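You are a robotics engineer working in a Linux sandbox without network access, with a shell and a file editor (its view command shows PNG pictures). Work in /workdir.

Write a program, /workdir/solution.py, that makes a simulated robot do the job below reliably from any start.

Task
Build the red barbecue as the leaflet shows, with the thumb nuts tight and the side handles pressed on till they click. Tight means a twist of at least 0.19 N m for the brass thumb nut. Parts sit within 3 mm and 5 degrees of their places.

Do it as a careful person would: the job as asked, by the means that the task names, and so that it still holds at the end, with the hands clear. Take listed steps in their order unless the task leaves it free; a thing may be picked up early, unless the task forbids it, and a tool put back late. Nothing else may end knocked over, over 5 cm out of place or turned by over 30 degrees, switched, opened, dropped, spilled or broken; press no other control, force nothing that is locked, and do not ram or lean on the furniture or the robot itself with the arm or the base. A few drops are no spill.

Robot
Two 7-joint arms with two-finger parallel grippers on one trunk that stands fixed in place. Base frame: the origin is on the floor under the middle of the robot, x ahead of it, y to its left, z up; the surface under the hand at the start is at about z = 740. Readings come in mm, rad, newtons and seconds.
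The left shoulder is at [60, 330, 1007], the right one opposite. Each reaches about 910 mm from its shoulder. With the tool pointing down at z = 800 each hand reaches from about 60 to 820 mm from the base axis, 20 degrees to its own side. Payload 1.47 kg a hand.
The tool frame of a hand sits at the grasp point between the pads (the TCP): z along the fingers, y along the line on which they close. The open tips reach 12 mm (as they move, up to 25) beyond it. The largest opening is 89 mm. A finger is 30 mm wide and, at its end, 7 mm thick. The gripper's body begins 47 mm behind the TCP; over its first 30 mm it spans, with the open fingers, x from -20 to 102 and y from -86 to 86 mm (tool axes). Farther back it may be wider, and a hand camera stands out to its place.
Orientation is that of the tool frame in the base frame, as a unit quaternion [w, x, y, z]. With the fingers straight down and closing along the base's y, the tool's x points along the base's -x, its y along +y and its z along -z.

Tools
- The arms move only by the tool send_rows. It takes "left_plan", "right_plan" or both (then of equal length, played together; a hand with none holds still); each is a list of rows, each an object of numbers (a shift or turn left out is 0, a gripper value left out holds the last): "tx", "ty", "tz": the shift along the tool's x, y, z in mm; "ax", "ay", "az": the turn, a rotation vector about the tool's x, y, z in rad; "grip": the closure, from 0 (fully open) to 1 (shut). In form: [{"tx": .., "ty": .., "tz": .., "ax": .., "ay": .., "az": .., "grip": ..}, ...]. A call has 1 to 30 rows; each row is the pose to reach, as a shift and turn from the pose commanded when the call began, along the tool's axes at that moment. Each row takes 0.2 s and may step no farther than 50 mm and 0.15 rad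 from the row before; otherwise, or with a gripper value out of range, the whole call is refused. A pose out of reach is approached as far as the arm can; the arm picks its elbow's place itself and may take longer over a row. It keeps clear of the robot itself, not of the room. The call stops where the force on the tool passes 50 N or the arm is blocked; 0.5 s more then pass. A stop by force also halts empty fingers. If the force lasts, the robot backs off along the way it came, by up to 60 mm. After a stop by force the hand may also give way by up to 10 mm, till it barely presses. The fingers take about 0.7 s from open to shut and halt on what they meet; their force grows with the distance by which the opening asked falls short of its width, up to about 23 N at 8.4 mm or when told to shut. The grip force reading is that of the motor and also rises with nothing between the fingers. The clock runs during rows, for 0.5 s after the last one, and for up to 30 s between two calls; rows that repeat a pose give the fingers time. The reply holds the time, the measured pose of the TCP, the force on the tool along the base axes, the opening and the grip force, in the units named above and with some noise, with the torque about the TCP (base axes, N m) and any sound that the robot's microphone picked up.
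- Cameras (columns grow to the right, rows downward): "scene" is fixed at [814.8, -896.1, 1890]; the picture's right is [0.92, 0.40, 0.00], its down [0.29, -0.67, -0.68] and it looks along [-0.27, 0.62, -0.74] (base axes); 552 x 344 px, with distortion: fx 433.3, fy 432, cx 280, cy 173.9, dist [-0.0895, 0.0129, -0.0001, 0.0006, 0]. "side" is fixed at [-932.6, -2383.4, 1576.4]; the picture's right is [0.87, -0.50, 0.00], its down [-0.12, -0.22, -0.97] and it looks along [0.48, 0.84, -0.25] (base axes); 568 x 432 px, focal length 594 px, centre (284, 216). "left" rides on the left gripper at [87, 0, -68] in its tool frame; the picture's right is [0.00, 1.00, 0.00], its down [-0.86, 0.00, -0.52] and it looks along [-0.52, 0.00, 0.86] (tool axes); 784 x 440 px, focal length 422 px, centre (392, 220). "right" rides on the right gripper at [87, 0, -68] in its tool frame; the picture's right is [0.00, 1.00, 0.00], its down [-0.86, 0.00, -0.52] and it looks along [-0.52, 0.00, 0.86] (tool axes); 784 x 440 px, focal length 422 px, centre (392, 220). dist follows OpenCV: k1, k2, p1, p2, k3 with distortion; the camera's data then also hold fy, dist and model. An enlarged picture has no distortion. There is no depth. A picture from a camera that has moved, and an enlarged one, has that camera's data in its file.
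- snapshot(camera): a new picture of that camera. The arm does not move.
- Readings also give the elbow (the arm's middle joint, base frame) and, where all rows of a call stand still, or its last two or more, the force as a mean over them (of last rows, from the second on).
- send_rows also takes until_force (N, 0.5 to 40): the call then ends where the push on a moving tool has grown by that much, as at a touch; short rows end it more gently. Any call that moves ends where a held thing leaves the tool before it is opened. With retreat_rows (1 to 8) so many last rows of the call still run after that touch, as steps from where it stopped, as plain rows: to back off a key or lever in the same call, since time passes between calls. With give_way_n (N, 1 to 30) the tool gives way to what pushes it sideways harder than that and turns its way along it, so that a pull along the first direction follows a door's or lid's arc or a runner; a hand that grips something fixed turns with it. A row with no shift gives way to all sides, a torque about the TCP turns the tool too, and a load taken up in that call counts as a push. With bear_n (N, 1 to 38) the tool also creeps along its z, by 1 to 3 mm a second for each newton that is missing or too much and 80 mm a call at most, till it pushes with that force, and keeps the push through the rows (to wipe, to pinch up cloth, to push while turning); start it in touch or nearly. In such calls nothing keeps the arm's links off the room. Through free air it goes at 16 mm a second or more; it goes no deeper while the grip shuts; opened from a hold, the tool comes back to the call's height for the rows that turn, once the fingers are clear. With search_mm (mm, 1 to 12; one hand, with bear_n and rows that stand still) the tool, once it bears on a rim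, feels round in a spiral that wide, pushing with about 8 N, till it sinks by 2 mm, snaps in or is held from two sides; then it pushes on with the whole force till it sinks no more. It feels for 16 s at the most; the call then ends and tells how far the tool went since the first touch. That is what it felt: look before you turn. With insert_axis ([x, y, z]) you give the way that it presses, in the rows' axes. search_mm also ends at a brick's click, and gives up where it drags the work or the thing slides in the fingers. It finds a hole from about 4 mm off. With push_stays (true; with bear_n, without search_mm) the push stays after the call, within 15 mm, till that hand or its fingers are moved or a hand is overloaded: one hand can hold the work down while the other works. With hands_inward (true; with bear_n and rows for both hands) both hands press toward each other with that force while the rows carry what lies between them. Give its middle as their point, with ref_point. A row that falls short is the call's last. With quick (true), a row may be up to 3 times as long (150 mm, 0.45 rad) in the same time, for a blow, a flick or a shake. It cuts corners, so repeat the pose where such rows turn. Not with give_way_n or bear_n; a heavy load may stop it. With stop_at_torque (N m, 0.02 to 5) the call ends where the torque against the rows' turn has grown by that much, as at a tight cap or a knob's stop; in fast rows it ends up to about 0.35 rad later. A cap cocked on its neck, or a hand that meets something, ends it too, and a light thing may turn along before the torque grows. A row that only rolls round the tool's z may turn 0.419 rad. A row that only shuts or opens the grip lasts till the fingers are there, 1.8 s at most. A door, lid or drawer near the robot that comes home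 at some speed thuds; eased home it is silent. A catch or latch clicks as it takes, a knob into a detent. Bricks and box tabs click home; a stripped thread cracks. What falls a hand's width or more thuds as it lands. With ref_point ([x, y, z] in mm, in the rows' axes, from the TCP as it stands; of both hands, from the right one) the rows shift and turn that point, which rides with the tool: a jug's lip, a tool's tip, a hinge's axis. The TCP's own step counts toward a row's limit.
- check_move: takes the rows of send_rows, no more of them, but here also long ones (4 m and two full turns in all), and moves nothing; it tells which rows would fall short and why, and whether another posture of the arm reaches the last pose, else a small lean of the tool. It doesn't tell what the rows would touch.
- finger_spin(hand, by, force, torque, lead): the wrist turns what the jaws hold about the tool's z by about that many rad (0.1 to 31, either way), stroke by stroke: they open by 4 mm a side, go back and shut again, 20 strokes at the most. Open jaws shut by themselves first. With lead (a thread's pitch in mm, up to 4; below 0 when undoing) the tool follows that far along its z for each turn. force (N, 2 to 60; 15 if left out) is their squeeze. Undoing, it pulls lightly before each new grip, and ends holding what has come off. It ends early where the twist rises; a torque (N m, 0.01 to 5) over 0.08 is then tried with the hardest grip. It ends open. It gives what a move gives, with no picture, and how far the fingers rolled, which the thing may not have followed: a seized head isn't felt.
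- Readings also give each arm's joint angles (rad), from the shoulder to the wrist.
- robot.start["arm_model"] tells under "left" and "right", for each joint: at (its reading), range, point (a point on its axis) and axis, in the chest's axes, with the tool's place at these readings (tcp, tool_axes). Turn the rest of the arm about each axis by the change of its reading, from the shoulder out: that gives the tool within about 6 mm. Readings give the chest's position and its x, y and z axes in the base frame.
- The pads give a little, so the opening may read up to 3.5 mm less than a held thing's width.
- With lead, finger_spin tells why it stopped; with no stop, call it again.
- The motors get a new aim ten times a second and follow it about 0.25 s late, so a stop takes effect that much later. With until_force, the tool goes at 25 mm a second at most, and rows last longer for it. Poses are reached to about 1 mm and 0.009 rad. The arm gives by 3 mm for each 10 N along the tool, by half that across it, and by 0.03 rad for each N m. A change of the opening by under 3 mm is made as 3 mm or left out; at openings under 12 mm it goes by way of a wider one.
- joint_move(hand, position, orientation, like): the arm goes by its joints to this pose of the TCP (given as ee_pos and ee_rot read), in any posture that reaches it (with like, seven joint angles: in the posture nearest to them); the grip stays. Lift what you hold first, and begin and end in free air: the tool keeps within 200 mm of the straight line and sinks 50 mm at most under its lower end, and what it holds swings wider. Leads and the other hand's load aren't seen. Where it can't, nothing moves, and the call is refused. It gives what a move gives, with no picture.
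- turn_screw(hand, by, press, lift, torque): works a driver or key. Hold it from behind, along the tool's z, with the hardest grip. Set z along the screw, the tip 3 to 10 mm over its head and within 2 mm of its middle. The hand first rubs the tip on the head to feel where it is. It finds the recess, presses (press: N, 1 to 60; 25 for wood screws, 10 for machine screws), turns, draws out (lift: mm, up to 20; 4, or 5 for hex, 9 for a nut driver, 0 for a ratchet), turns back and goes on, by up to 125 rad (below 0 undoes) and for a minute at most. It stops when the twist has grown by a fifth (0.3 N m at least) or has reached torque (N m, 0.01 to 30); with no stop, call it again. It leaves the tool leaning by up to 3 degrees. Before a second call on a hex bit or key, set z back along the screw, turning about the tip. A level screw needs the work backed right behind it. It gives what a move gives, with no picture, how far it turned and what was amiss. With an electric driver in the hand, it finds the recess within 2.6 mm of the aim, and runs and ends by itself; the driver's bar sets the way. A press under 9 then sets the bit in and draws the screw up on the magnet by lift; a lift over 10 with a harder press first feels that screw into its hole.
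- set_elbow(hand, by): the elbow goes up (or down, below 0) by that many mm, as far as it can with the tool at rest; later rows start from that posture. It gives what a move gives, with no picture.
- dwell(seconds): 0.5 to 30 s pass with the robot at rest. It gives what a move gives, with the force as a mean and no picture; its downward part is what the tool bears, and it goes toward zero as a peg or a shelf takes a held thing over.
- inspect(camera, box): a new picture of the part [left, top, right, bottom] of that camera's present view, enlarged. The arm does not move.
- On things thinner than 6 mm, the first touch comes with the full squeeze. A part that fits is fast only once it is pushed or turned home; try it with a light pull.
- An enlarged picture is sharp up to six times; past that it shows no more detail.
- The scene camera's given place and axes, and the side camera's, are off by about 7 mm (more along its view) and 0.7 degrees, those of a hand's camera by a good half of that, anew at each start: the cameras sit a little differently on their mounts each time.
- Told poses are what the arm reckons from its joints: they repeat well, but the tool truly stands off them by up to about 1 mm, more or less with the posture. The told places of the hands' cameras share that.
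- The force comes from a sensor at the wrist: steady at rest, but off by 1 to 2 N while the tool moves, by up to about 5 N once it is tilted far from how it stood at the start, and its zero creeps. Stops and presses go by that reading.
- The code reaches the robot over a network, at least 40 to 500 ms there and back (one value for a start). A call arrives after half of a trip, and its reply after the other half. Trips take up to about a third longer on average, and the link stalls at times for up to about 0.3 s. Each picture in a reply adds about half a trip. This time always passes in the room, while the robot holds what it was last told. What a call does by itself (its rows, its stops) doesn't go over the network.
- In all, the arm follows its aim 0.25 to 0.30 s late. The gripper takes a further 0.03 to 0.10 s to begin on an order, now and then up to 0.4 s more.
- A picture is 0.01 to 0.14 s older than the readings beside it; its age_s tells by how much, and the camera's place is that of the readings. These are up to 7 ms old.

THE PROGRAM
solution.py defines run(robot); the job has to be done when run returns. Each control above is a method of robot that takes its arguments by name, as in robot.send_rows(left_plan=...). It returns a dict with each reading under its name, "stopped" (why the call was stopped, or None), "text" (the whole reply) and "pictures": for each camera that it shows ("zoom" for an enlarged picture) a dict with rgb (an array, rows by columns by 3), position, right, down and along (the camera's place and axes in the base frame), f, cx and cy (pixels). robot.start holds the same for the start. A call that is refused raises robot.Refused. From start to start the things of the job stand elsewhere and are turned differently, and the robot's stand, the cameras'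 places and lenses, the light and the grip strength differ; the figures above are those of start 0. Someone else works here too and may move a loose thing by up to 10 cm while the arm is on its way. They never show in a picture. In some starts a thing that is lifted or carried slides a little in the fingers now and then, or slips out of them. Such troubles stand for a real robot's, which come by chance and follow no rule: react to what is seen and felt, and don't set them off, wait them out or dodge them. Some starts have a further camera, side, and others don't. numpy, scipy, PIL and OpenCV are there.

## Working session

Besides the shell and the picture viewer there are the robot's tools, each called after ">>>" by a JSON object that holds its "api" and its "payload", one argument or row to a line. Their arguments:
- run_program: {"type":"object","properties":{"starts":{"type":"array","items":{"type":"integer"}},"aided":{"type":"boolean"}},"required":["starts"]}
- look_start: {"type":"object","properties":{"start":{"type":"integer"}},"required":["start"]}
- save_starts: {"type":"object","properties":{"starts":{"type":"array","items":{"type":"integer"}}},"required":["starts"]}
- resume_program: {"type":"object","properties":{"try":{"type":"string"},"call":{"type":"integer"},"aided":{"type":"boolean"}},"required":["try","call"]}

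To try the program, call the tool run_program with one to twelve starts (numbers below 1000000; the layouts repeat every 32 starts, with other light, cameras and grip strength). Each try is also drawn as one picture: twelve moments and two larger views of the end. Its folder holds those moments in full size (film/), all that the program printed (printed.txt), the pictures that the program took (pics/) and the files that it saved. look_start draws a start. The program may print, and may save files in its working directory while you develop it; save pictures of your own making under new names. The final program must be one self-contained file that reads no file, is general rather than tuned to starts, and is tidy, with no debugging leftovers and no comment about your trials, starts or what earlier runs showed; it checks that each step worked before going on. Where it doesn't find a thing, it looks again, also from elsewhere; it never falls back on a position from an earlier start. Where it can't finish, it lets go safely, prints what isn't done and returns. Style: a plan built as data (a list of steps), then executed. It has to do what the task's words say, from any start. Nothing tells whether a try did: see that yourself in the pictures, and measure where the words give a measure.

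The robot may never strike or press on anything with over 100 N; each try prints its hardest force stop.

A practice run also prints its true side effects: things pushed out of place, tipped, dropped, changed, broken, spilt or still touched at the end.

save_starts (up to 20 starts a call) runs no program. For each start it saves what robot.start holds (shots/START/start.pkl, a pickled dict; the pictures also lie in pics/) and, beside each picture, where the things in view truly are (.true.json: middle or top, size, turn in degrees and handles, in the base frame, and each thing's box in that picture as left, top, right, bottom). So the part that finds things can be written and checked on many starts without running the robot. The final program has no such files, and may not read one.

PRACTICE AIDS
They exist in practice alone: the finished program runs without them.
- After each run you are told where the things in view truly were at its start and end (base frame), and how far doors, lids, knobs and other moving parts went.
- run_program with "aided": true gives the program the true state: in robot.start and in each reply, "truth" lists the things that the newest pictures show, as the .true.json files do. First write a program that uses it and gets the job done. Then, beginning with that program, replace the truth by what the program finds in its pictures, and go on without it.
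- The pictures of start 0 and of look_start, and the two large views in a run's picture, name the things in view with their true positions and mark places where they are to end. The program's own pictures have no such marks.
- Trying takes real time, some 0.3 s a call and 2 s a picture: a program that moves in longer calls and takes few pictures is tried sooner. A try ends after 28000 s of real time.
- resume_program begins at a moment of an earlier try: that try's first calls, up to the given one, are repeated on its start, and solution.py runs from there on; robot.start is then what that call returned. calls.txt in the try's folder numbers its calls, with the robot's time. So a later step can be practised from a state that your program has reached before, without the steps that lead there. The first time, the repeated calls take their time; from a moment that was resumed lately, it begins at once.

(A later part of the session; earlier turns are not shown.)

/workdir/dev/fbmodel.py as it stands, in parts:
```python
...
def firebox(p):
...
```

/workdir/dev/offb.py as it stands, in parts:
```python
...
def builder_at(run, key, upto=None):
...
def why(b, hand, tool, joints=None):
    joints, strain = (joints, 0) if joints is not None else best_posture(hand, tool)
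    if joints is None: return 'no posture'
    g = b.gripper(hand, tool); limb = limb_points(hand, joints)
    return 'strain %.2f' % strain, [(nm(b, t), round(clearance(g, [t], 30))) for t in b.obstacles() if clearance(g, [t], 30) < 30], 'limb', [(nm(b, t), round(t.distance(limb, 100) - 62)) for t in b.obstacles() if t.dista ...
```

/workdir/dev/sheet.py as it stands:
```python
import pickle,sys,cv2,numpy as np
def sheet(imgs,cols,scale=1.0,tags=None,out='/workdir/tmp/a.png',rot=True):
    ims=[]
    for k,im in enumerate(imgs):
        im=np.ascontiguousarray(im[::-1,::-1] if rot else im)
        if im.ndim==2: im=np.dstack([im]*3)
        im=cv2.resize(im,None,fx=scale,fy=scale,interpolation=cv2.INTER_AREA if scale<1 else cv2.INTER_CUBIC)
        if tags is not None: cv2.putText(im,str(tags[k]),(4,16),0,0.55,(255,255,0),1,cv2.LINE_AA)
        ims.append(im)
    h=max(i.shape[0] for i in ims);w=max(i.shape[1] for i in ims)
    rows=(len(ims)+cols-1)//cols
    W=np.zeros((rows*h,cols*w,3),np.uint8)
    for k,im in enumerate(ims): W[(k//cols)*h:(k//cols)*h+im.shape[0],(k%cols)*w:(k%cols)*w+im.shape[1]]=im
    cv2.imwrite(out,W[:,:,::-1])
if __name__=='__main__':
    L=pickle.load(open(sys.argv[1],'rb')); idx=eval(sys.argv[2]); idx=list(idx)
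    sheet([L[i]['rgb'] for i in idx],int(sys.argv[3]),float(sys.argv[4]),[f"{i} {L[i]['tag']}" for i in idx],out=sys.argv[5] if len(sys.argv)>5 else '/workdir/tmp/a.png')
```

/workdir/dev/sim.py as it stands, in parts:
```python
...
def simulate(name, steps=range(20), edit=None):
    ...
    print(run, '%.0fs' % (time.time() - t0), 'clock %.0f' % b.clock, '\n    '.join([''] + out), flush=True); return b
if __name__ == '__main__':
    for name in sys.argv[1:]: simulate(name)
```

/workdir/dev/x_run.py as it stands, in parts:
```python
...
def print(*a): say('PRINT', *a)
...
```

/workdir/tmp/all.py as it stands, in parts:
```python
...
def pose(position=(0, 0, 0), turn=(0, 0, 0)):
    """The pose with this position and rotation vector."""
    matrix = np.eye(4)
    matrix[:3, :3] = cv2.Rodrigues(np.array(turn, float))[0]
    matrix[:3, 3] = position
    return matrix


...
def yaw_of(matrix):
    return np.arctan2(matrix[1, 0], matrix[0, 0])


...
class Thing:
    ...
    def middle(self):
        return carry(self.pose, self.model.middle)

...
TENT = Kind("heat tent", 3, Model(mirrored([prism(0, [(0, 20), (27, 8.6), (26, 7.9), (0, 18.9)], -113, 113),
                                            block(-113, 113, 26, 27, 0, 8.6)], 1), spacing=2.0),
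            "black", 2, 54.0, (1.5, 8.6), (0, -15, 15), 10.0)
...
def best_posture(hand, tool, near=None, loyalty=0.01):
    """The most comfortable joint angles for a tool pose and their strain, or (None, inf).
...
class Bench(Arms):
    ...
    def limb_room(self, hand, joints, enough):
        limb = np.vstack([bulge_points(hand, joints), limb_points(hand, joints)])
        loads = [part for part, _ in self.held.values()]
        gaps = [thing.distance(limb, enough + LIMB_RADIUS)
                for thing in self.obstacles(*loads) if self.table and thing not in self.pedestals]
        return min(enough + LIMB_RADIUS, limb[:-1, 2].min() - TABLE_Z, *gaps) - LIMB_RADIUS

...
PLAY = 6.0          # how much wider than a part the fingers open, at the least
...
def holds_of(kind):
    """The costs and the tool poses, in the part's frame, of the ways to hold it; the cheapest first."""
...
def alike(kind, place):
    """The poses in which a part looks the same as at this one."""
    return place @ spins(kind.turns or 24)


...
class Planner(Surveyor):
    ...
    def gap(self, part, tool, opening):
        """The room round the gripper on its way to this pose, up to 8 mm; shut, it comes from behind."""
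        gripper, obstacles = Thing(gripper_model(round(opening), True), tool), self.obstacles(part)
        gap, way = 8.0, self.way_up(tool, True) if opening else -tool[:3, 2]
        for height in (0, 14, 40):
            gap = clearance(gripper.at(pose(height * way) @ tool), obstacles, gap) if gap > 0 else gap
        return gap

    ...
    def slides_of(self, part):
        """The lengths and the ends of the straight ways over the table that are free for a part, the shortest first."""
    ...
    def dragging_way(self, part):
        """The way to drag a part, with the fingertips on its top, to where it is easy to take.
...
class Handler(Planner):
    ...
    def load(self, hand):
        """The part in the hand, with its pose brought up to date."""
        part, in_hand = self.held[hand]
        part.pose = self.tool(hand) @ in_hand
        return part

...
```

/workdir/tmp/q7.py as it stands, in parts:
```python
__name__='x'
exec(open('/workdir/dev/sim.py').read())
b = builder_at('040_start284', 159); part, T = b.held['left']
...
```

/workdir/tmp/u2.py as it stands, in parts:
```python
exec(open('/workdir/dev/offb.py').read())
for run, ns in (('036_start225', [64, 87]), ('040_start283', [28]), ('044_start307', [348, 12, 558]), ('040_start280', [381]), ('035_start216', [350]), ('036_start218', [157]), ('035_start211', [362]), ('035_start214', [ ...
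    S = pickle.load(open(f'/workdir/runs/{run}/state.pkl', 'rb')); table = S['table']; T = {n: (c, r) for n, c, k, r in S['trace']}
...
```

```bash
cd /workdir && cat dev/lib.py | head -20; cat > tmp/t7.py <<'EOF'
import sys
sys.argv=['x']
src=open('/workdir/dev/sim.py').read().replace("if __name__ == '__main__':","if 0:")
exec(src)
b = builder_at('038_start257', min(pickle.load(open(glob.glob('/workdir/runs/038_start257*')[0]+'/ck.pkl','rb'))))
print('table', b.table.pose[:3,3].round(), np.degrees(yaw_of(b.table.pose)).round(1), 'fb', b.firebox.pose[:3,3].round())
for p in b.parts: print(p.kind.name, p.middle().round(), np.degrees(yaw_of(p.pose)).round())
b=simulate('038_start257', range(10))
p=[p for p in b.parts if p.kind is TENT and not p.step][0]
print(p.pose.round(2))
for cost, hold in holds_of(TENT)[:400:8]:
    for pl in alike(TENT,p.pose):
        tool=pl@hold
        r=why(b,'right',tool)
        if r!='no posture': print(round(cost,2), tool[:3,3].round(), tool[:3,2].round(2), r, round(b.limb_room('right',best_posture('right',tool)[0],30)), round(b.gap(p,tool,TENT.width+PLAY),1))
w=b.dragging_way(p); print(w.cost, w.part is not None)
print([(l, (e-p.pose)[:2,3].round()) for l,e in b.slides_of(p)][-10:])
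EOF
timeout 500 python3 tmp/t7.py
```

```text
import pickle,json,glob,os,sys,time
exec(compile(''.join(open(f).read() for f in sorted(glob.glob('/workdir/src/*.py'))),'/workdir/tmp/all.py','exec'))
open('/workdir/tmp/all.py','w').write(''.join(open(f).read() for f in sorted(glob.glob('/workdir/src/*.py'))))
sys.path.insert(0,'/workdir/dev')
from sheet import sheet
np.set_printoptions(suppress=True,linewidth=200,precision=2)
def truth(s): return json.load(open(f'/workdir/shots/{s%32}/pics/000_scene.true.json'))['things']
def truthF(s):
    t=[t for t in truth(s) if 'firebox' in t['name']][0]
    return flat(*t['centre'][:2],740,np.radians(t['yaw']+90))@flat(15,8.5)
def logviews(run,mounts=None):
    L=pickle.load(open(f'/workdir/runs/{run}/log.pkl','rb'))
    return [View(p,p['hand'],p['reading'][p['hand']+'_gripper_width'] if 'reading' in p else 88,np.eye(4) if mounts is None else mounts[p['hand']]) for p in L]
def draw(view,things,blockers=(),scale=1,im=None,col=(0,255,0)):
    if im is None: im=cv2.resize(view.rgb,None,fx=scale,fy=scale,interpolation=cv2.INTER_CUBIC)
    for t in things:
        P,T=visible_edges(t,view,[b for b in blockers if b is not t],5000)
        for u,v in zip(view.pixels(P-T*.3),view.pixels(P+T*.3)):
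            cv2.line(im,tuple((((u+.5)*scale-.5)*16).astype(int)),tuple((((v+.5)*scale-.5)*16).astype(int)),col,1,cv2.LINE_AA,4)
    return im
table [608. -27. 740.] 0.0 fb [605. -13. 740.]
thumb nut [ 260. -550.  750.] 0.0
thumb nut [ 361. -570.  758.] 0.0
thumb nut [ 639. -297.  751.] 0.0
grate [424. 466. 746.] 0.0
grate [386. 308. 746.] 176.0
grate [635. 362. 746.] 86.0
heat tent [ 588. -492.  750.] 87.0
heat tent [ 844. -482.  750.] 43.0
heat tent [ 680. -478.  745.] 87.0
warming rack [301. -40. 748.] 90.0
burner [ 379. -375.  749.] 5.0
burner [ 368. -307.  749.] 9.0
burner [ 365. -451.  749.] 8.0
side handle [735. 493. 751.] 85.0
side handle [870. 385. 751.] 131.0
grease cup [ 753. -315.  761.] 0.0
flame channel [ 392. -104.  747.] 69.0
flame channel [338. 201. 747.] 2.0
rack post [ 493. -522.  806.] 2.0
rack post [ 495. -572.  806.] 2.0
038_start257 25s clock 496 
    3: *r1.6/0.0 via [366.  -2. 740.] l0.3/-0.0
[[   0.06   -1.     -0.    679.61]
 [   1.      0.06   -0.   -477.65]
 [   0.     -0.      1.    734.84]
 [   0.      0.      0.      1.  ]]
0.0 [ 680. -478.  758.] [ 0.  0. -1.] ('strain 0.03', [('heat tent', 3)], 'limb', [], 'off', 411) 30 8.0
0.0 [ 680. -478.  758.] [ 0.  0. -1.] ('strain 0.02', [('heat tent', 3)], 'limb', [], 'off', 411) 30 8.0
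0.3 [ 680. -463.  758.] [ 0.  0. -1.] ('strain 0.03', [('heat tent', 3)], 'limb', [], 'off', 411) 30 8.0
0.3 [ 679. -493.  758.] [ 0.  0. -1.] ('strain 0.02', [('heat tent', 3)], 'limb', [], 'off', 411) 30 8.0
0.48 [ 680. -477.  762.] [ 0.03  0.39 -0.92] ('strain 0.04', [('heat tent', 2)], 'limb', [], 'off', 411) 30 8.0
0.48 [ 679. -478.  762.] [-0.02 -0.39 -0.92] ('strain 0.03', [('heat tent', 2)], 'limb', [], 'off', 411) 30 8.0
0.63 [ 679. -492.  762.] [ 0.03  0.39 -0.92] ('strain 0.04', [('heat tent', 2)], 'limb', [], 'off', 411) 30 8.0
0.63 [ 680. -463.  762.] [-0.02 -0.39 -0.92] ('strain 0.03', [('heat tent', 2)], 'limb', [], 'off', 411) 30 8.0
0.78 [ 680. -462.  762.] [ 0.03  0.39 -0.92] ('strain 0.04', [('heat tent', 2)], 'limb', [], 'off', 411) 30 8.0
0.78 [ 679. -493.  762.] [-0.02 -0.39 -0.92] ('strain 0.03', [('heat tent', 2)], 'limb', [], 'off', 411) 30 8.0
0.96 [ 679. -482.  762.] [ 0.04  0.72 -0.69] ('strain 0.07', [('heat tent', 2)], 'limb', [], 'off', 411) 30 8.0
0.96 [ 680. -473.  762.] [-0.04 -0.71 -0.7 ] ('strain 0.05', [('heat tent', 2), ('grease cup', 27)], 'limb', [('grease cup', 30)], 'off', 410) 30 8.0
1.11 [ 678. -497.  762.] [ 0.04  0.72 -0.69] ('strain 0.13', [('heat tent', 2)], 'limb', [], 'off', 411) 30 8.0
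1.11 [ 681. -458.  762.] [-0.04 -0.71 -0.7 ] ('strain 0.05', [('heat tent', 2), ('grease cup', 18)], 'limb', [('firebox', 28), ('grease cup', 30)], 'off', 402) 28 8.0
1.26 [ 680. -467.  762.] [ 0.04  0.72 -0.69] ('strain 0.06', [('heat tent', 2)], 'limb', [], 'off', 411) 30 8.0
1.26 [ 679. -488.  762.] [-0.04 -0.71 -0.7 ] ('strain 0.05', [('heat tent', 2)], 'limb', [('grease cup', 30)], 'off', 411) 30 8.0
1.44 [ 680. -468.  758.] [-0.05 -0.93 -0.36] ('strain 0.12', [('firebox', -23), ('knobs', 28), ('thumb nut', 25), ('heat tent', -11), ('burner', 28), ('grease cup', -3)], 'limb', [('firebox', -33), ('knobs', 6), ('leaflet', 27), ('heat tent', -6), ('grease cup', -19)], 'off', 411) -33 -23.3
1.54 [ 680. -476.  759.] [-0.  -0.1 -1. ] ('strain 0.03', [('heat tent', 2)], 'limb', [], 'off', 411) 30 8.0
1.54 [ 679. -479.  759.] [ 0.01  0.1  -0.99] ('strain 0.02', [('heat tent', 2)], 'limb', [], 'off', 411) 30 8.0
1.58 [ 679. -481.  759.] [ 0.01  0.2  -0.98] ('strain 0.04', [('heat tent', 2)], 'limb', [], 'off', 411) 30 8.0
1.58 [ 680. -474.  759.] [-0.01 -0.2  -0.98] ('strain 0.02', [('heat tent', 2)], 'limb', [], 'off', 411) 30 8.0
1.62 [ 679. -484.  759.] [-0.05 -0.89 -0.46] ('strain 0.09', [('firebox', 4), ('heat tent', -8), ('grease cup', 13)], 'limb', [('firebox', -9), ('heat tent', 9), ('grease cup', -12)], 'off', 411) -12 4.0
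1.7 [ 680. -469.  757.] [-0.03 -0.48 -0.88] ('strain 0.03', [('heat tent', 2), ('grease cup', 6)], 'limb', [], 'off', 411) 30 6.4
1.7 [ 679. -486.  757.] [ 0.03  0.48 -0.88] ('strain 0.02', [('heat tent', 2)], 'limb', [], 'off', 411) 30 8.0
1.74 [ 679. -488.  756.] [ 0.04  0.57 -0.82] ('strain 0.05', [('heat tent', 2)], 'limb', [], 'off', 411) 30 8.0
1.74 [ 680. -468.  756.] [-0.03 -0.56 -0.83] ('strain 0.04', [('heat tent', 2)], 'limb', [], 'off', 411) 30 8.0
1.8 [ 680. -476.  753.] [-0.06 -1.   -0.07] ('strain 0.37', [('firebox', -15), ('knobs', 1), ('leaflet', 29), ('heat tent', -32), ('grease cup', -13)], 'limb', [('firebox', -63), ('knobs', -19), ('leaflet', 22), ('thumb nut', 29), ('heat tent', -14), ('burner', 18), ('grease cup', -40)], 'off', 411) -63 -14.6
1.83 [ 680. -467.  759.] [ 0.  0. -1.] ('strain 0.03', [('heat tent', 3)], 'limb', [], 'off', 411) 30 8.0
1.83 [ 679. -489.  759.] [ 0.  0. -1.] ('strain 0.02', [('heat tent', 3)], 'limb', [], 'off', 411) 30 8.0
1.86 [ 679. -484.  757.] [-0.06 -0.96 -0.27] ('strain 0.19', [('firebox', -23), ('knobs', 9), ('heat tent', -16), ('grease cup', -4)], 'limb', [('firebox', -36), ('knobs', 14), ('leaflet', 23), ('heat tent', -21), ('grease cup', -20)], 'off', 411) -36 -22.7
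1.87 [ 680. -469.  760.] [ 0.01  0.1  -0.99] ('strain 0.03', [('heat tent', 2)], 'limb', [], 'off', 411) 30 8.0
1.87 [ 679. -487.  760.] [-0.  -0.1 -1. ] ('strain 0.02', [('heat tent', 2)], 'limb', [], 'off', 411) 30 8.0
1.91 [ 680. -463.  757.] [-0.01 -0.2  -0.98] ('strain 0.03', [('heat tent', 2), ('grease cup', 18)], 'limb', [], 'off', 411) 30 8.0
1.91 [ 679. -492.  757.] [ 0.01  0.2  -0.98] ('strain 0.02', [('heat tent', 2)], 'limb', [], 'off', 411) 30 8.0
1.94 [ 680. -462.  750.] [-0.05 -0.89 -0.46] ('strain 0.10', [('firebox', -12), ('heat tent', -11), ('grease cup', -1)], 'limb', [('firebox', -19), ('knobs', 18), ('leaflet', 27), ('heat tent', 0), ('grease cup', -19)], 'off', 411) -19 -12.1
1.95 [ 680. -472.  758.] [ 0.02  0.3  -0.95] ('strain 0.04', [('heat tent', 2)], 'limb', [], 'off', 411) 30 8.0
1.95 [ 679. -483.  758.] [-0.01 -0.29 -0.96] ('strain 0.03', [('heat tent', 2)], 'limb', [], 'off', 411) 30 8.0
1.99 [ 681. -461.  754.] [-0.02 -0.39 -0.92] ('strain 0.03', [('heat tent', 2), ('grease cup', 6)], 'limb', [], 'off', 411) 30 5.6
1.99 [ 679. -495.  754.] [ 0.03  0.39 -0.92] ('strain 0.02', [('heat tent', 2)], 'limb', [], 'off', 411) 30 8.0
2.03 [ 681. -460.  752.] [-0.03 -0.48 -0.88] ('strain 0.03', [('heat tent', 1), ('grease cup', 1)], 'limb', [], 'off', 411) 30 1.2
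2.03 [ 679. -496.  752.] [ 0.03  0.48 -0.88] ('strain 0.02', [('heat tent', 1)], 'limb', [], 'off', 411) 30 8.0
2.07 [ 681. -459.  750.] [-0.03 -0.56 -0.83] ('strain 0.03', [('heat tent', 1), ('grease cup', -3)], 'limb', [], 'off', 411) 30 -2.8
2.07 [ 678. -497.  750.] [ 0.04  0.57 -0.82] ('strain 0.02', [('heat tent', 1)], 'limb', [], 'off', 411) 30 8.0
2.11 [ 681. -458.  745.] [-0.04 -0.64 -0.77] ('strain 0.04', [('heat tent', -10), ('grease cup', -5)], 'limb', [('grease cup', 23)], 'off', 411) 23 -4.6
2.11 [ 678. -497.  744.] [ 0.04  0.65 -0.76] ('strain 0.03', [('heat tent', -10)], 'limb', [], 'off', 411) 30 8.0
2.15 [ 681. -457.  743.] [-0.04 -0.71 -0.7 ] ('strain 0.04', [('heat tent', -17), ('grease cup', -3)], 'limb', [('firebox', 16), ('heat tent', 29), ('grease cup', 10)], 'off', 411) 10 -2.9
2.15 [ 678. -498.  742.] [ 0.04  0.72 -0.69] ('strain 0.16', [('heat tent', -17)], 'limb', [('heat tent', 29)], 'off', 411) 30 8.0
2.19 [ 681. -457.  740.] [-0.04 -0.78 -0.62] ('strain 0.04', [('firebox', 21), ('heat tent', -18), ('grease cup', -1)], 'limb', [('firebox', 1), ('heat tent', 16), ('grease cup', -4)], 'off', 403) -4 -0.9
2.19 [ 678. -498.  740.] [ 0.05  0.78 -0.62] ('strain 0.54', [('heat tent', -18)], 'limb', [('heat tent', 16), ('rack post', 24), ('rack post', 21)], 'off', 411) 16 8.0
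2.23 [ 681. -457.  738.] [-0.05 -0.84 -0.54] ('strain 0.05', [('firebox', 1), ('heat tent', -18), ('grease cup', 0)], 'limb', [('firebox', -15), ('knobs', 27), ('leaflet', 28), ('heat tent', 2), ('grease cup', -19)], 'off', 408) -19 -0.2
2.27 [ 681. -457.  736.] [-0.05 -0.89 -0.46] ('strain 0.07', [('firebox', -23), ('thumb nut', 23), ('heat tent', -22), ('burner', 28), ('grease cup', -6)], 'limb', [('firebox', -32), ('knobs', 5), ('leaflet', 27), ('heat tent', -12), ('grease cup', -20)], 'off', 411) -32 -23.1
6.0 False
[(np.int64(225), array([217., -58.])), (np.int64(240), array([240.,   0.])), (np.int64(240), array([-62., 232.])), (np.int64(240), array([-120.,  208.])), (np.int64(240), array([-170.,  170.])), (np.int64(240), array([232., -62.])), (np.int64(255), array([255.,   0.])), (np.int64(255), array([-66., 246.])), (np.int64(255), array([-128.,  221.])), (np.int64(255), array([246., -66.]))]
```

```bash
cd /workdir && cat src/25_finding*; ls runs/038_start257; cat tmp/sum.sh
```

```text
# ---------------------------------------------------------------------------------------------
# Finding things by their colours
# ---------------------------------------------------------------------------------------------

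def silhouette(view, things, grow=0):
    """The pixels that these things cover."""
    mask = np.zeros(view.size[::-1], np.uint8)
    for thing in things:
        key = (id(thing.model), (inverse(view.camera) @ thing.pose).round(3).tobytes())
        if key not in view.images:
            solids = [carry(thing.pose, solid.reshape(-1, 3)) for solid in thing.model.solids]
            view.images[key] = [cv2.convexHull(view.pixels(corners).clip(-3e4, 3e4).round().astype(np.int32))
                                for corners in solids if carry(inverse(view.camera), corners)[:, 2].max() > 5]
        for outline in view.images[key]:
            cv2.fillConvexPoly(mask, outline, 1)
    return cv2.dilate(mask, np.ones((2 * grow + 1,) * 2, np.uint8)) > 0


def tones(view, table, covers):
    """How far each pixel is grey, dark and brass, compared with the wood of the table."""
    if "tones" not in view.images:
        red, green, blue = np.log(cv2.GaussianBlur(view.rgb.astype(np.float32), (0, 0), 1.0) + 6).transpose(2, 0, 1)
        cool, yellow, light = blue - red, green - (red + blue) / 2, (red + green + blue) / 3
        bare = silhouette(view, [table]) & ~silhouette(view, [*view.grippers, *covers], 4)
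        if bare.sum() < 2000:
            bare[:] = True
        counts, steps = np.histogram(cool[bare], np.arange(-1.2, 0.5, 0.02))
        counts = ndimage.gaussian_filter1d(counts.astype(float), 1.5)
        warmest = np.flatnonzero((counts == ndimage.maximum_filter1d(counts, 7)) & (counts > 0.4 * counts.max()))[0]
        wood = np.float32(bare & (np.abs(cool - steps[warmest] - 0.04) < 0.1))

        def above_wood(channel):
            usual = np.median(channel[wood > 0])
            return channel - usual - cv2.blur((channel - usual) * wood, (90, 90)) / (cv2.blur(wood, (90, 90)) + 0.05)

        cool, yellow, light = above_wood(cool), above_wood(yellow), light - np.median(light[wood > 0])
        shares = np.dstack([(cool - 0.06) / 0.09, (-light - 0.45) / 0.3, (yellow - 0.07) / 0.06])
        view.images["tones"] = np.uint8(255 * shares.clip(0, 1))
    return view.images["tones"] / np.float32(255)


class Chart:
    """A map of one level, into which the views are merged."""

    def __init__(self, height, centre, half, cell=2.0):
        self.cell, self.corner = cell, np.asarray(centre[:2]) - half
        xs, ys = (self.corner[axis] + np.arange(0, 2 * half[axis], cell) for axis in (0, 1))
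        self.points = np.dstack(np.broadcast_arrays(xs[:, None], ys, height))

    def flattened(self, view, image):
        return sample(image.astype(np.float32), view.pixels(self.points), cv2.BORDER_CONSTANT)

    def merged(self, views, covers, layer):
        """The mean of each view's layer where nothing covers it, steep views counting most; else 0."""
        total, seen = 0.0, 0.01
        for view in views:
            rays = view.camera[:3, 3] - self.points
            free = cv2.erode(self.flattened(view, ~silhouette(view, [*view.grippers, *covers], 2)), None)
            weight = free * (rays[..., 2] ** 2 / (rays * rays).sum(2)) ** 3
            total, seen = total + layer(view) * weight, seen + weight
        return np.float32(total / seen)

    def tone(self, views, table, covers, tone):
        """1 where the level has the tone, -1 where it is bare."""
        def layer(view):
            grey, dark, brass = self.flattened(view, tones(view, table, covers)).transpose(2, 0, 1)
            wood = (1 - grey) * (1 - brass)
            return {"steel": grey * (1 - 0.7 * dark) - wood, "black": grey * dark - wood, "brass": 2 * brass}[tone]
        return self.merged(views, covers, layer)

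    def edges(self, views, covers):
        """The direction of the level's edges, as two maps of a vector of twice their angle."""
        return self.merged(views, covers, lambda view: edge_directions(
            self.flattened(view, view.colours(0.6)), 1.5, view.grain).transpose(2, 0, 1))

    def stencil(self, model, yaw, band):
        """How far each cell round the model's middle is from the model, seen from above."""
        radius = int((np.linalg.norm((model.high - model.middle)[:2]) + band + 4) / self.cell) + 1
        outside = np.ones((2 * radius + 1,) * 2, np.uint8)
        for solid in model.solids:
            corners = carry(flat(0, 0, 0, yaw), solid.reshape(-1, 3) - model.middle)[:, 1::-1] / self.cell + radius
            cv2.fillConvexPoly(outside, cv2.convexHull((corners * 16).astype(np.int32)), 0, shift=4)
        return cv2.distanceTransform(outside, cv2.DIST_L2, 3) * self.cell

    def best_places(self, model, yaws, score, least, count):
        """The best scores, and the poses on the table that have them; score gives a map for each yaw."""
        peaks = [np.zeros((0, 4))]
        for turn, yaw in enumerate(yaws):
            scores = score(yaw)
            cells = np.argwhere((scores == cv2.dilate(scores, np.ones((7, 7)))) & (scores > least))
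            peaks.append(np.c_[scores[tuple(cells.T)], np.full(len(cells), turn), cells])
        peaks, places = np.vstack(peaks), []
        peaks = peaks[np.argsort(-peaks[:, 0])]
        for rank, (value, turn, *cell) in enumerate(peaks):
            beside = (np.abs(peaks[:rank, 2:] - cell) < 4).all(1)
            if not (beside & (np.abs(wrap(peaks[:rank, 1] - turn, len(yaws))) < 3)).any():
                middle = flat(*(self.corner + np.array(cell) * self.cell), TABLE_Z, yaws[int(turn)])
                places.append((value, middle @ flat(*-model.middle[:2])))
            if len(places) == count:
                break
        return places

    def places_by_tone(self, model, yaws, tone, band, count):
        """Where the model has the tone and the band round it doesn't."""
        def score(yaw):
            gap = self.stencil(model, yaw, band)
            within, around = (correlate(tone, zone / zone.sum()) for zone in (gap == 0, (gap > 3) & (gap <= 3 + band)))
            return np.minimum(within - around, 4 * within + 0.5) / 2
        return self.best_places(model, yaws, score, 0.25, count)

    def places_by_outline(self, model, yaws, edges, count):
        """Where the model's outline runs along edges."""
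        def score(yaw):
            outline = edge_directions(np.float32(self.stencil(model, yaw, 6) == 0)[..., None], 1.5, 0.1)
            return sum(correlate(edges[axis], outline[..., axis]) for axis in (0, 1)) / np.hypot(*outline.T).sum()
        return self.best_places(model, yaws, score, 0.1, count)


def correlate(chart, stencil):
    return cv2.filter2D(chart, -1, np.float32(stencil), borderType=cv2.BORDER_CONSTANT)


def brass_spots(views, table, covers, known, centre, half, cell, least=0.0):
    """The middles of the spaces in this box that are brass in the most views, the surest first; known things apart."""
    points = centre + grid(*((size, cell) for size in half))
    points = points.reshape(len(points), -1, 3)
    score = 0.0
    for view in views:
        brass = tones(view, table, covers)[..., 2] * ~silhouette(view, known, 3)
        brass = cv2.GaussianBlur(brass, (0, 0), 4 * view.scale_at(centre[2]))
        score += sample(brass, view.pixels(points), cv2.BORDER_CONSTANT)
    score *= points[..., 2] > TABLE_Z
    while score.max() > least:
        near = np.linalg.norm(points - points.reshape(-1, 3)[score.argmax()], axis=2) < 35
        yield points[near & (score >= 0.9 * score.max())].mean(0)
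        score[near] = 0


def nut_at(head):
    return flat(*head) @ flat(0, 0, -NUT_HEAD)


def over_table(table, points, margin):
    return (np.abs(carry(inverse(table.pose), points)[..., :2]) < TABLE.high[:2] - margin).all(-1)


def on_table(thing, place):
    """The place, raised or lowered until the thing touches the table."""
    return raised(place, TABLE_Z - carry(place, thing.model.corners)[:, 2].min())


def settled(thing):
    """The thing's pose; if that nearly stands on the table, or a post in its board, the one that does."""
    level = TABLE_Z + BOARD_HOLES[0][2, 3] * (thing.model is POST.model)
    standing = flat(*thing.pose[:2, 3], level, yaw_of(thing.pose))
    return standing if tilt_of(thing.pose) < 0.04 and thing.pose[2, 3] < level + 4 else thing.pose


ON_TABLE = np.array([5.0, 5.0, 0.5, 0.004, 0.004, 0.08])


def find_lying(kind, count, views, table, covers, centre, half):
    """The poses of up to so many parts of this kind that rest on the table, the surest first."""
    model = kind.model
    chart = Chart(TABLE_Z + (kind.seen_at or 0.6 * model.high[2]), centre, half)
    length = model.high[0] - model.low[0]
    yaws = np.arange(0, 2 * np.pi / kind.turns, np.pi / max(24, length // 6)) if kind.turns else [0.0]
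    tone = chart.tone(views, table, covers, kind.tone) * over_table(table, chart.points, 0)
    places = chart.places_by_tone(model, yaws, tone, 6, 3 * count + 5)
    if kind is NUT:
        heads = [carry(place, (0, 0, kind.seen_at)) for _, place in places[:count]]
        return [nut_at(next(brass_spots([view for view in views if view.shows(head[None], covers)[0]] or views,
                                        table, covers, [], head, (20, 20, 20), 2), head)) for head in heads]
    spread = ON_TABLE * (1, 1, 1, 1, 1, kind.turns > 0)
    fits = [(score, fit(Thing(model, place), views, covers, spread, (4, 2, 1))) for score, place in places]
    found = []
    for score, result in sorted(fits, key=lambda pair: -pair[0] * pair[1].match ** 2):
        thing = Thing(model, result.pose)
        if result.match > 0.35 and score * result.match > 0.2 and clearance(thing, found, 1.0) >= 1.0:
            found.append(thing)
    return [settled(thing) for thing in found[:count]]


def find_board(views, covers, centre, half):
    """The fit of the board that the posts stand in."""
    chart = Chart(TABLE_Z + 14, centre, half)
    places = chart.places_by_outline(BOARD, np.arange(60) * np.pi / 60, chart.edges(views, covers), 6)
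    stand = joined(Thing(BOARD, np.eye(4)), *(Thing(POST.model, hole) for hole in BOARD_HOLES))
    poses = [place @ turn for _, place in places for turn in (np.eye(4), HALF_TURN)]
    return best_fit(stand, poses, views, covers, ON_TABLE, (3, 1.5))


def fit_nut(centre, views, blockers):
    """The fit of a nut that rests in any attitude with its head at about this point."""
    def tried(head, sway=0.25):
        nut = Thing(NUT.model, head @ flat(0, 0, -NUT_HEAD))
        starts = [nut.pose] + scan(nut, views, [], grid((8, 2), (8, 2), (12, 2), 0, 0, 0), 2.0, pose(centre), 1)
        return best_fit(nut, starts, views, blockers, (3, 3, 3, sway, sway, sway), (2.5, 1.5, 0.8, 0.4), head)

    level = tried(pose(centre), 0.002)
    best = max((tried(flat(*centre, heading) @ pose(turn=(0, tilt, 0))) for tilt in (0.6, 1.57)
                for heading in np.arange(8) * np.pi / 4), key=Fit.merit)
    best = best if abs(np.sin(tilt_of(best.pose))) > 0.2 and best.match > level.match + 0.02 else level
    overturned = tried(best.pose @ pose((0, 0, NUT_HEAD), (np.pi, 0, 0)), 0.002 if best is level else 0.25)
    collar_shows = tilt_of(overturned.pose) > 2 and overturned.match > 0.87 * best.match
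    return overturned if collar_shows or overturned.match > best.match else best
calls.txt
ck.pkl
dev.txt
film
film.png
pics
printed.txt
solution.py
state.pkl
#!/bin/bash
# sum.sh RUN : troubles and ends of a batch
cd /workdir; for d in runs/$1*; do echo "## $d $(grep -h 'END\|memory' $d/dev.txt | sed 's/=== //' | tr '\n' ' ')"
awk '/=== STEP/{step=$4} /TROUBLE|PRINT (Stop|Not)|Traceback|Error|PASS|review lost \[\(|missing \[\(/{print step": "$0}' $d/dev.txt | sed 's/stopped in row/row/; s/; the commanded pose.*//; s/np.float64//g; s/array//g; s/  */ /g; s/=== TROUBLE/T/; s/ t [0-9]* cpu.*//; s/arm was stopped on its way//' | cut -c1-${2:-150} | head -${3:-25}; done
```

```bash
cd /workdir && cat src/80_fitter*
```

```text
# ---------------------------------------------------------------------------------------------
# Taking and setting parts
# ---------------------------------------------------------------------------------------------

TOLERANCE = 2.8


def misfit(part, seat, standoff=0.0):
    """How far the part is from its seat, or from the stretch of this length above it; a turn counts too."""
    seat = nearest_alike(part, seat)
    ends = np.array([part.model.low, part.model.high]) * (part.kind.turns > 0, 0, 0)
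    shifts = carry(part.pose, ends) - carry(seat, ends)
    shifts[:, :2] = (shifts[:, :2] + shifts[:, :2].mean(0)) / 2
    shifts[:, 2] = (shifts[:, 2] - shifts[:, 2].clip(0, standoff)) * min(1, 12 / part.kind.lead)
    return max(np.linalg.norm(shifts, axis=1).max(), 35 * apart(part.pose, seat)[1])


def hover_height(part, place):
    """How high over its seat a part is clear of the firebox."""
    return max(TABLE_Z + FIREBOX.high[2] + 20 - place[2, 3], part.kind.lead + 20)


class Handler(Planner):
    """Moves parts."""

    def __init__(self, robot):
        super().__init__(robot)
        self.part = None        # the part that is being worked on
        self.source = None      # where a part was last taken from
        self.lookout = None     # the watching hand's pose, what it has to see, and its view before the part came

    def load(self, hand):
        """The part in the hand, with its pose brought up to date."""
        part, in_hand = self.held[hand]
        part.pose = self.tool(hand) @ in_hand
        return part

    def tool_for(self, hand, place, height=0.0):
        """The tool pose that has the part in the hand so high over this place."""
        return raised(place, height) @ inverse(self.held[hand][1])

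    def go(self, hand, *waypoints, **options):
        stop = self.move(hand, *waypoints, **options)
        if stop:
            raise Trouble(f"the {hand} hand was stopped: {stop}")

    def over(self, part, tool, height):
        """The tool pose, drawn back until the fingertips are so high over the part."""
        tips = carry(tool, gripper_model(round(part.kind.width), False).corners)
        return pose(self.way_up(tool, True) * (part.probes()[:, 2].max() - tips[:, 2].min() + height)) @ tool

    def measure(self, part, views, doubt, frame):
        """Finds where exactly a part is."""
        seen = locate(part, views, self.things(part), *doubt, frame)
        if not seen.convinces():
            raise Trouble(f"the {part.kind.name} isn't where it should be")
        part.pose = seen.pose

    def hover(self, hand, part, hold, opening):
        """Goes to above a hold on a resting part and measures the part; the hold counts as a miss for now."""
        self.misses.append((hand, part.pose @ hold))
        self.grip(hand, opening)
        self.travel(hand, self.over(part, part.pose @ hold, 30 + 0.5 * max(part.radius() - 60, 0)), part.pose @ hold)
        self.measure(part, [self.snap(hand)], LYING, pose(part.middle()))
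        self.misses[-1] = (hand, part.pose @ hold)

    def take(self, way):
        hand, part, kind = way.hand, way.part, way.part.kind
        part.pose = way.start
        self.hover(hand, part, way.hold, kind.width + PLAY + 4)
        tool, self.source = part.pose @ way.hold, part.pose
        if self.gap(part, tool, kind.width + PLAY + 4) < 1:
            self.grip(hand, kind.width + PLAY)
        self.go(hand, self.over(part, tool, 10))
        if self.move(hand, tool, step=4.0, until_force=6):
            if apart(self.tool(hand), tool)[0] > 3:
                raise Trouble(f"the fingers met something on their way round the {kind.name}")
            self.go(hand, raised(self.aim[hand], 1.5))
        self.grip(hand, 0)
        if not self.grips(hand, kind):
            raise Trouble(f"the fingers didn't close on the {kind.name}")
        self.held[hand] = (part, inverse(self.aim[hand]) @ part.pose)
        if not self.lift(hand):
            raise Trouble(f"the {kind.name} doesn't come up")
        self.misses.pop()

    def lift(self, hand):
        """Lifts the part in the hand, or lets go of it if it is held back; tells whether it came up."""
        kind, way = self.load(hand).kind, self.way_up(self.aim[hand], False)
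        height = max(kind.lead + 5, 20 + 15 * np.linalg.norm(way[:2]))
        stop = self.move(hand, pose(height * way) @ self.aim[hand], step=5.0, until_force=18 if kind is GRATE else 10)
        if stop and stop != "out of reach" and self.grips(hand, kind):
            self.let_go(hand)
        return hand in self.held and self.grips(hand, kind)

    def hand_over(self, way):
        """Has one hand pick a part up as it lies, and the other take it from there."""
        giver, hand, part = way.first.hand, way.hand, way.part
        self.take(way.first)
        self.travel(giver, self.tool_for(giver, way.first.end), self.tool_for(giver, way.first.end))
        self.grip(hand, part.kind.width + 2 * PLAY)
        tool = self.load(giver).pose @ way.hold
        if not self.follow(hand, tool @ STAND_BACK, tool, True):
            raise Trouble(f"the {hand} arm has no clear way to the other")
        self.go(hand, tool @ flat(0, 0, -45))
        seen = locate(part, [self.snap(hand)], [], *PASSED, part.pose @ pose(part.model.middle))
        if not (seen.convinces() and self.grips(giver, part.kind)):
            self.go(hand, tool @ STAND_BACK)
            raise Trouble(f"the {part.kind.name} isn't held out as it should be")
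        self.held[giver], tool = (part, inverse(self.tool(giver)) @ seen.pose), seen.pose @ way.hold
        if not self.move(hand, tool @ flat(0, 0, -30), tool, step=4.0, until_force=6):
            self.grip(hand, 0)
        passed = self.grips(hand, part.kind)
        if passed:
            self.held[hand] = (part, inverse(self.aim[hand]) @ seen.pose)
            self.let_go(giver)
        self.go(giver if passed else hand, self.aim[giver if passed else hand] @ STAND_BACK, step=20.0)
        if not passed:
            raise Trouble(f"the fingers didn't close on the {part.kind.name}")

    def grips(self, hand, kind):
        return -4.5 < self.opening(hand) - kind.width < 2

    def let_go(self, hand):
        part = self.load(hand)
        self.grip(hand, part.kind.width + PLAY)
        del self.held[hand]

    def rise_from(self, hand, part):
        stop = self.move(hand, self.over(part, self.aim[hand], 30), step=5.0, until_force=25)
        if stop and stop != "out of reach":
            raise Trouble(f"the {hand} hand was stopped: {stop}")

    def touch_top(self, hand, part, press):
        """Sets the shut fingertips on a part's top."""
        self.hover(hand, part, press @ flat(0, 0, -40), 0)
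        tool = part.pose @ press
        self.misses[-1] = (hand, tool)
        self.go(hand, tool @ flat(0, 0, -40), tool @ flat(0, 0, -8), step=5.0, until_force=8)
        if not self.move(hand, tool @ flat(0, 0, 12), step=1.2, until_force=4):
            raise Trouble(f"the fingertips didn't meet the {part.kind.name}")

    def leave_top(self, hand):
        clear = raised(self.aim[hand], 14)
        self.go(hand, clear, clear @ flat(0, 0, -30), step=10.0)

    def drag(self, way):
        """Slides a part over the table."""
        self.touch_top(way.hand, way.part, way.hold)
        pressing, slide = raised(self.aim[way.hand], -3.5), way.end @ inverse(way.start)
        self.go(way.hand, pressing, slide @ pressing, step=6.0)
        self.leave_top(way.hand)
        way.part.pose = slide @ way.part.pose

    def put_down(self, hand, place):
        """Sets the part in the hand on the table."""
        part = self.held[hand][0]
        self.travel(hand, self.tool_for(hand, place, 30), self.tool_for(hand, place))
        if not self.move(hand, self.tool_for(hand, place, -40), step=2.5, until_force=4):
            raise Trouble(f"the {part.kind.name} didn't come to rest on the table")
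        self.let_go(hand)
        self.rise_from(hand, part)
        part.pose, part.rough = on_table(part, part.pose), tilt_of(part.pose) > 0.1

    def post_lookout(self, way):
        """Takes the other hand to where its camera will tell most about the part at the end of the way."""
        hand, other, tool = way.hand, OTHER[way.hand], way.end @ way.hold
        part, blockers = way.part.at(way.end), self.things(way.part)
        gripper = Thing(gripper_model(round(way.part.kind.width), True), tool)
        frame, hover = pose(part.middle()), hover_height(way.part, way.end)
        lever = np.array([1, 1, 1, part.radius(), part.radius(), part.radius() * (way.part.kind.turns > 0) + 1e-3])

        def knowledge(sight):
            points, tangents = visible_edges(part, sight, blockers, 60)
            if not len(points):
                return 0.0
            motion = sight.motion(points, tangents, frame)[2] / sight.scale(points) / lever
            return motion.T @ motion

        fingers = Thing(gripper_model(round(way.part.kind.width), False), tool)
        known = knowledge(Sight(tool @ CAMERA_IN_TOOL, [fingers])) + 0.1 * np.eye(6)

        def fault(sight):
            seen = knowledge(Sight(sight.camera, [sight.grippers[0], gripper]))
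            doubt = np.sqrt(np.diag(np.linalg.inv(known + seen))[:6 if way.part.kind.turns else 5].sum())
            return 3 * doubt + np.linalg.norm(sight.camera[:3, 3] - frame[:3, 3]) / 500

        self.lookout = None
        for aside in (0, 120 * SIDE[other]):
            stance, _ = self.viewpoint(other, part.middle() + (0, aside, hover / 3), (300 + part.radius() / 2, 480),
                                       fault, other_poses=[tool, raised(tool, hover), raised(tool, hover + 50)])
            if stance is not None:
                self.travel(other, stance)
                zone = surroundings(np.vstack([part.probes(), part.probes() + UP * hover]), 40)
                self.lookout = (stance, zone, self.snap(other, zone))
                return

    def watch(self, hand):
        """Pictures of the work at the firebox, from this hand and from the lookout."""
        views = [self.snap(hand)]
        if self.lookout and self.follow(OTHER[hand], self.lookout[0]):
            views.append(self.snap(OTHER[hand], self.lookout[1]))
        if not self.register(views, True):
            raise Trouble("the firebox isn't where it was")
        for view in views[1:]:
            view.before = self.lookout[2]
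        return views

    def measure_load(self, hand, doubt):
        part = self.load(hand)
        if not self.grips(hand, part.kind):
            raise Trouble(f"the {part.kind.name} isn't in the fingers any more")
        self.measure(part, self.watch(hand), doubt, self.tool(hand) @ flat(0, 0, 15))
        self.held[hand] = (part, inverse(self.tool(hand)) @ part.pose)

    def height_over(self, hand, place):
        return (self.load(hand).middle() - self.load(hand).at(place).middle())[2]

    def push(self, hand, force, rows, **options):
        """Bears straight down with this force."""
        self.send(hand, [self.aim[hand]] * rows, bear_n=force, insert_axis=(-self.aim[hand][2, :3]).tolist(), **options)

    def present(self, hand, place):
        """Holds the part over a place and measures it there; twice if it has slid so that it has to be turned."""
        part, height = self.load(hand), hover_height(self.load(hand), place)
        for _ in range(2):
            self.travel(hand, self.tool_for(hand, place, height), self.tool_for(hand, place))
            self.measure_load(hand, IN_HAND)
            if best_posture(hand, self.tool_for(hand, place, height))[0] is not None:
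                return
            place = self.stance(hand, part, place, inverse(self.held[hand][1]))[1]
            if place is None:
                return

    def seat(self, hand, seat, standoff):
        """Lines the part in the hand up by sight, and lowers it to at most the standoff over a seat in the firebox."""
        part = self.load(hand)
        self.misses.append((hand, self.tool_for(hand, self.firebox.pose @ seat)))
        self.present(hand, self.firebox.pose @ seat)
        for attempt in range(4):
            place = nearest_alike(part, self.firebox.pose @ seat)
            if self.gap(part, self.tool_for(hand, place), part.kind.width) < -1.5:
                break
            entry = part.kind.lead + 4
            self.go(hand, self.tool_for(hand, place, max(self.height_over(hand, place), entry)), step=10.0)
            if not self.move(hand, self.tool_for(hand, place, entry), step=5.0, until_force=8):
                self.move(hand, self.tool_for(hand, place, -8), step=1.2, until_force=7)
            if attempt and standoff + 1.5 < self.height_over(hand, place) < entry:
                self.push(hand, 9.0, 2, search_mm=3)
            self.measure_load(hand, SETTLED)
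            if misfit(part, self.firebox.pose @ seat, standoff) < TOLERANCE:
                self.misses.pop()
                return
            rise = max(entry - self.height_over(hand, place), 5)
            self.go(hand, raised(self.aim[hand], rise), step=4.0, until_force=18)
        raise Trouble(f"the {part.kind.name} doesn't go into its seat")


# ---------------------------------------------------------------------------------------------
# Fastening parts
# ---------------------------------------------------------------------------------------------

NUT_TORQUE = 0.2
NUT_OPENING = 29.0
STROKE = 0.3                # to either side; with the following, that keeps the fingers clear of brackets and burner
STROKE_TIPS = (-6, 0, 67)   # where the middle of the fingertips is, from the point on the table under the stud
BRISK, SLOW = 5, 12         # the rows that a stroke takes


def stroke(axis, heading, lean, rows):
    """The tool poses of a stroke that turns a nut about this axis on the table."""
    tips = STROKE_TIPS + 15 * np.sin(lean) * UP
    tool = pointing_down(tips, heading, lean * np.cos(heading)) @ flat(0, 0, -fingertip(NUT.width))
    return [axis @ flat(0, 0, 0, angle) @ tool for angle in np.linspace(STROKE, -STROKE, rows + 1)]


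def least_lean(hand, axis):
    """How far the hand has to lean to reach a nut on this axis."""
    for lean in np.arange(7) * 0.05:
        if all(best_posture(hand, tool)[1] < 0.8 for tool in stroke(axis, 0.0, lean, 2)):
            return lean
    return np.inf


class Fastener(Handler):
    """Turns the nuts and presses the handles."""

    def stud_under(self, place):
        return flat(*place[:2, 3], TABLE_Z, yaw_of(self.firebox.pose))

    def turners(self, place):
        """The hands that can best turn a nut at this place."""
        leans = {hand: [least_lean(hand, raised(self.stud_under(place), rise)) for rise in (0, 60)] for hand in HANDS}
        return tuple(hand for hand in HANDS if leans[hand] <= min(leans.values()))

    def start_thread(self, hand):
        """Turns the nut in the hand into its thread, until it holds against a light pull."""
        axis = self.stud_under(self.load(hand).pose)
        pressing = raised(self.aim[hand], -1.2)

        def turned(angle):
            return axis @ flat(0, 0, 0, angle) @ inverse(axis) @ pressing

        for angle in (0.2, 0.3, 0.3):
            self.go(hand, turned(angle), turned(-angle), step=2.0, turn=0.1)
            if self.move(hand, raised(turned(-angle), 6), step=0.6, until_force=3):
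                return
            self.go(hand, raised(turned(angle), 6))
        raise Trouble("the thumb nut doesn't take the thread")

    def stroke_poses(self, hand, axis, rows):
        return stroke(axis, 0.0 if self.aim[hand][:3, 0] @ axis[:3, 0] > 0 else np.pi, least_lean(hand, axis), rows)

    def strokes(self, hand, axis, rows, count, **options):
        """Turns the nut on this axis with so many strokes; tells whether its twist stopped them."""
        forth = self.stroke_poses(hand, axis, rows)
        if not np.allclose(self.aim[hand], forth[0]):
            self.go(hand, forth[0], step=4.0)
        openings = np.repeat([0, NUT_OPENING] * count, len(forth))
        stop = self.send(hand, (forth + forth[::-1]) * count, openings, **options)
        if stop:
            self.grip(hand, NUT_OPENING)
        if stop and "torque" not in stop:
            raise Trouble(f"turning the nut was stopped: {stop}")
        return bool(stop)

    def screw(self, hand, part):
        """Runs the nut between the open fingers down its stud and tightens it."""
        axis = self.stud_under(part.pose)
        for _ in range(60):
            if (self.strokes(hand, axis, BRISK, 2, stop_at_torque=NUT_TORQUE)
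                    and self.strokes(hand, axis, SLOW, 1, stop_at_torque=NUT_TORQUE)):
                self.strokes(hand, axis, BRISK, 2)
                self.go(hand, self.stroke_poses(hand, axis, 2)[1])
                part.fastened = True
                return
        raise Trouble("the nut doesn't come tight")

    def reach_round(self, part):
        """Puts the open fingers of a hand round a nut on its stud; tells which hand."""
        axis, hand = self.stud_under(part.pose), self.turners(part.pose)[0]
        tool = stroke(axis, 0.0, least_lean(hand, axis), 2)[1]
        self.travel(hand, self.over(part, tool, 30), tool)
        self.grip(hand, NUT_OPENING)
        self.go(hand, tool, step=4.0, until_force=6)
        return hand

    def click(self, hand, part, forces):
        """Pushes the part down with these forces in turn until it clicks."""
        for force in forces:
            if not part.fastened:
                self.push(hand, force, 6)
                part.fastened = "snap" in self.heard or "click" in self.heard

    def press(self, part):
        """Presses a part home that rests on its pegs."""
        _, hand, press = min(((cost + self.effort(hand, part, part.pose @ press, 0, MOST_COST), hand, press)
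                              for cost, press in presses_of(part.kind) for hand in HANDS), key=lambda choice: choice[0])
        self.touch_top(hand, part, press)
        self.click(hand, part, (20.0, 34.0))
        part.fastened = True
        self.leave_top(hand)
        return hand
```

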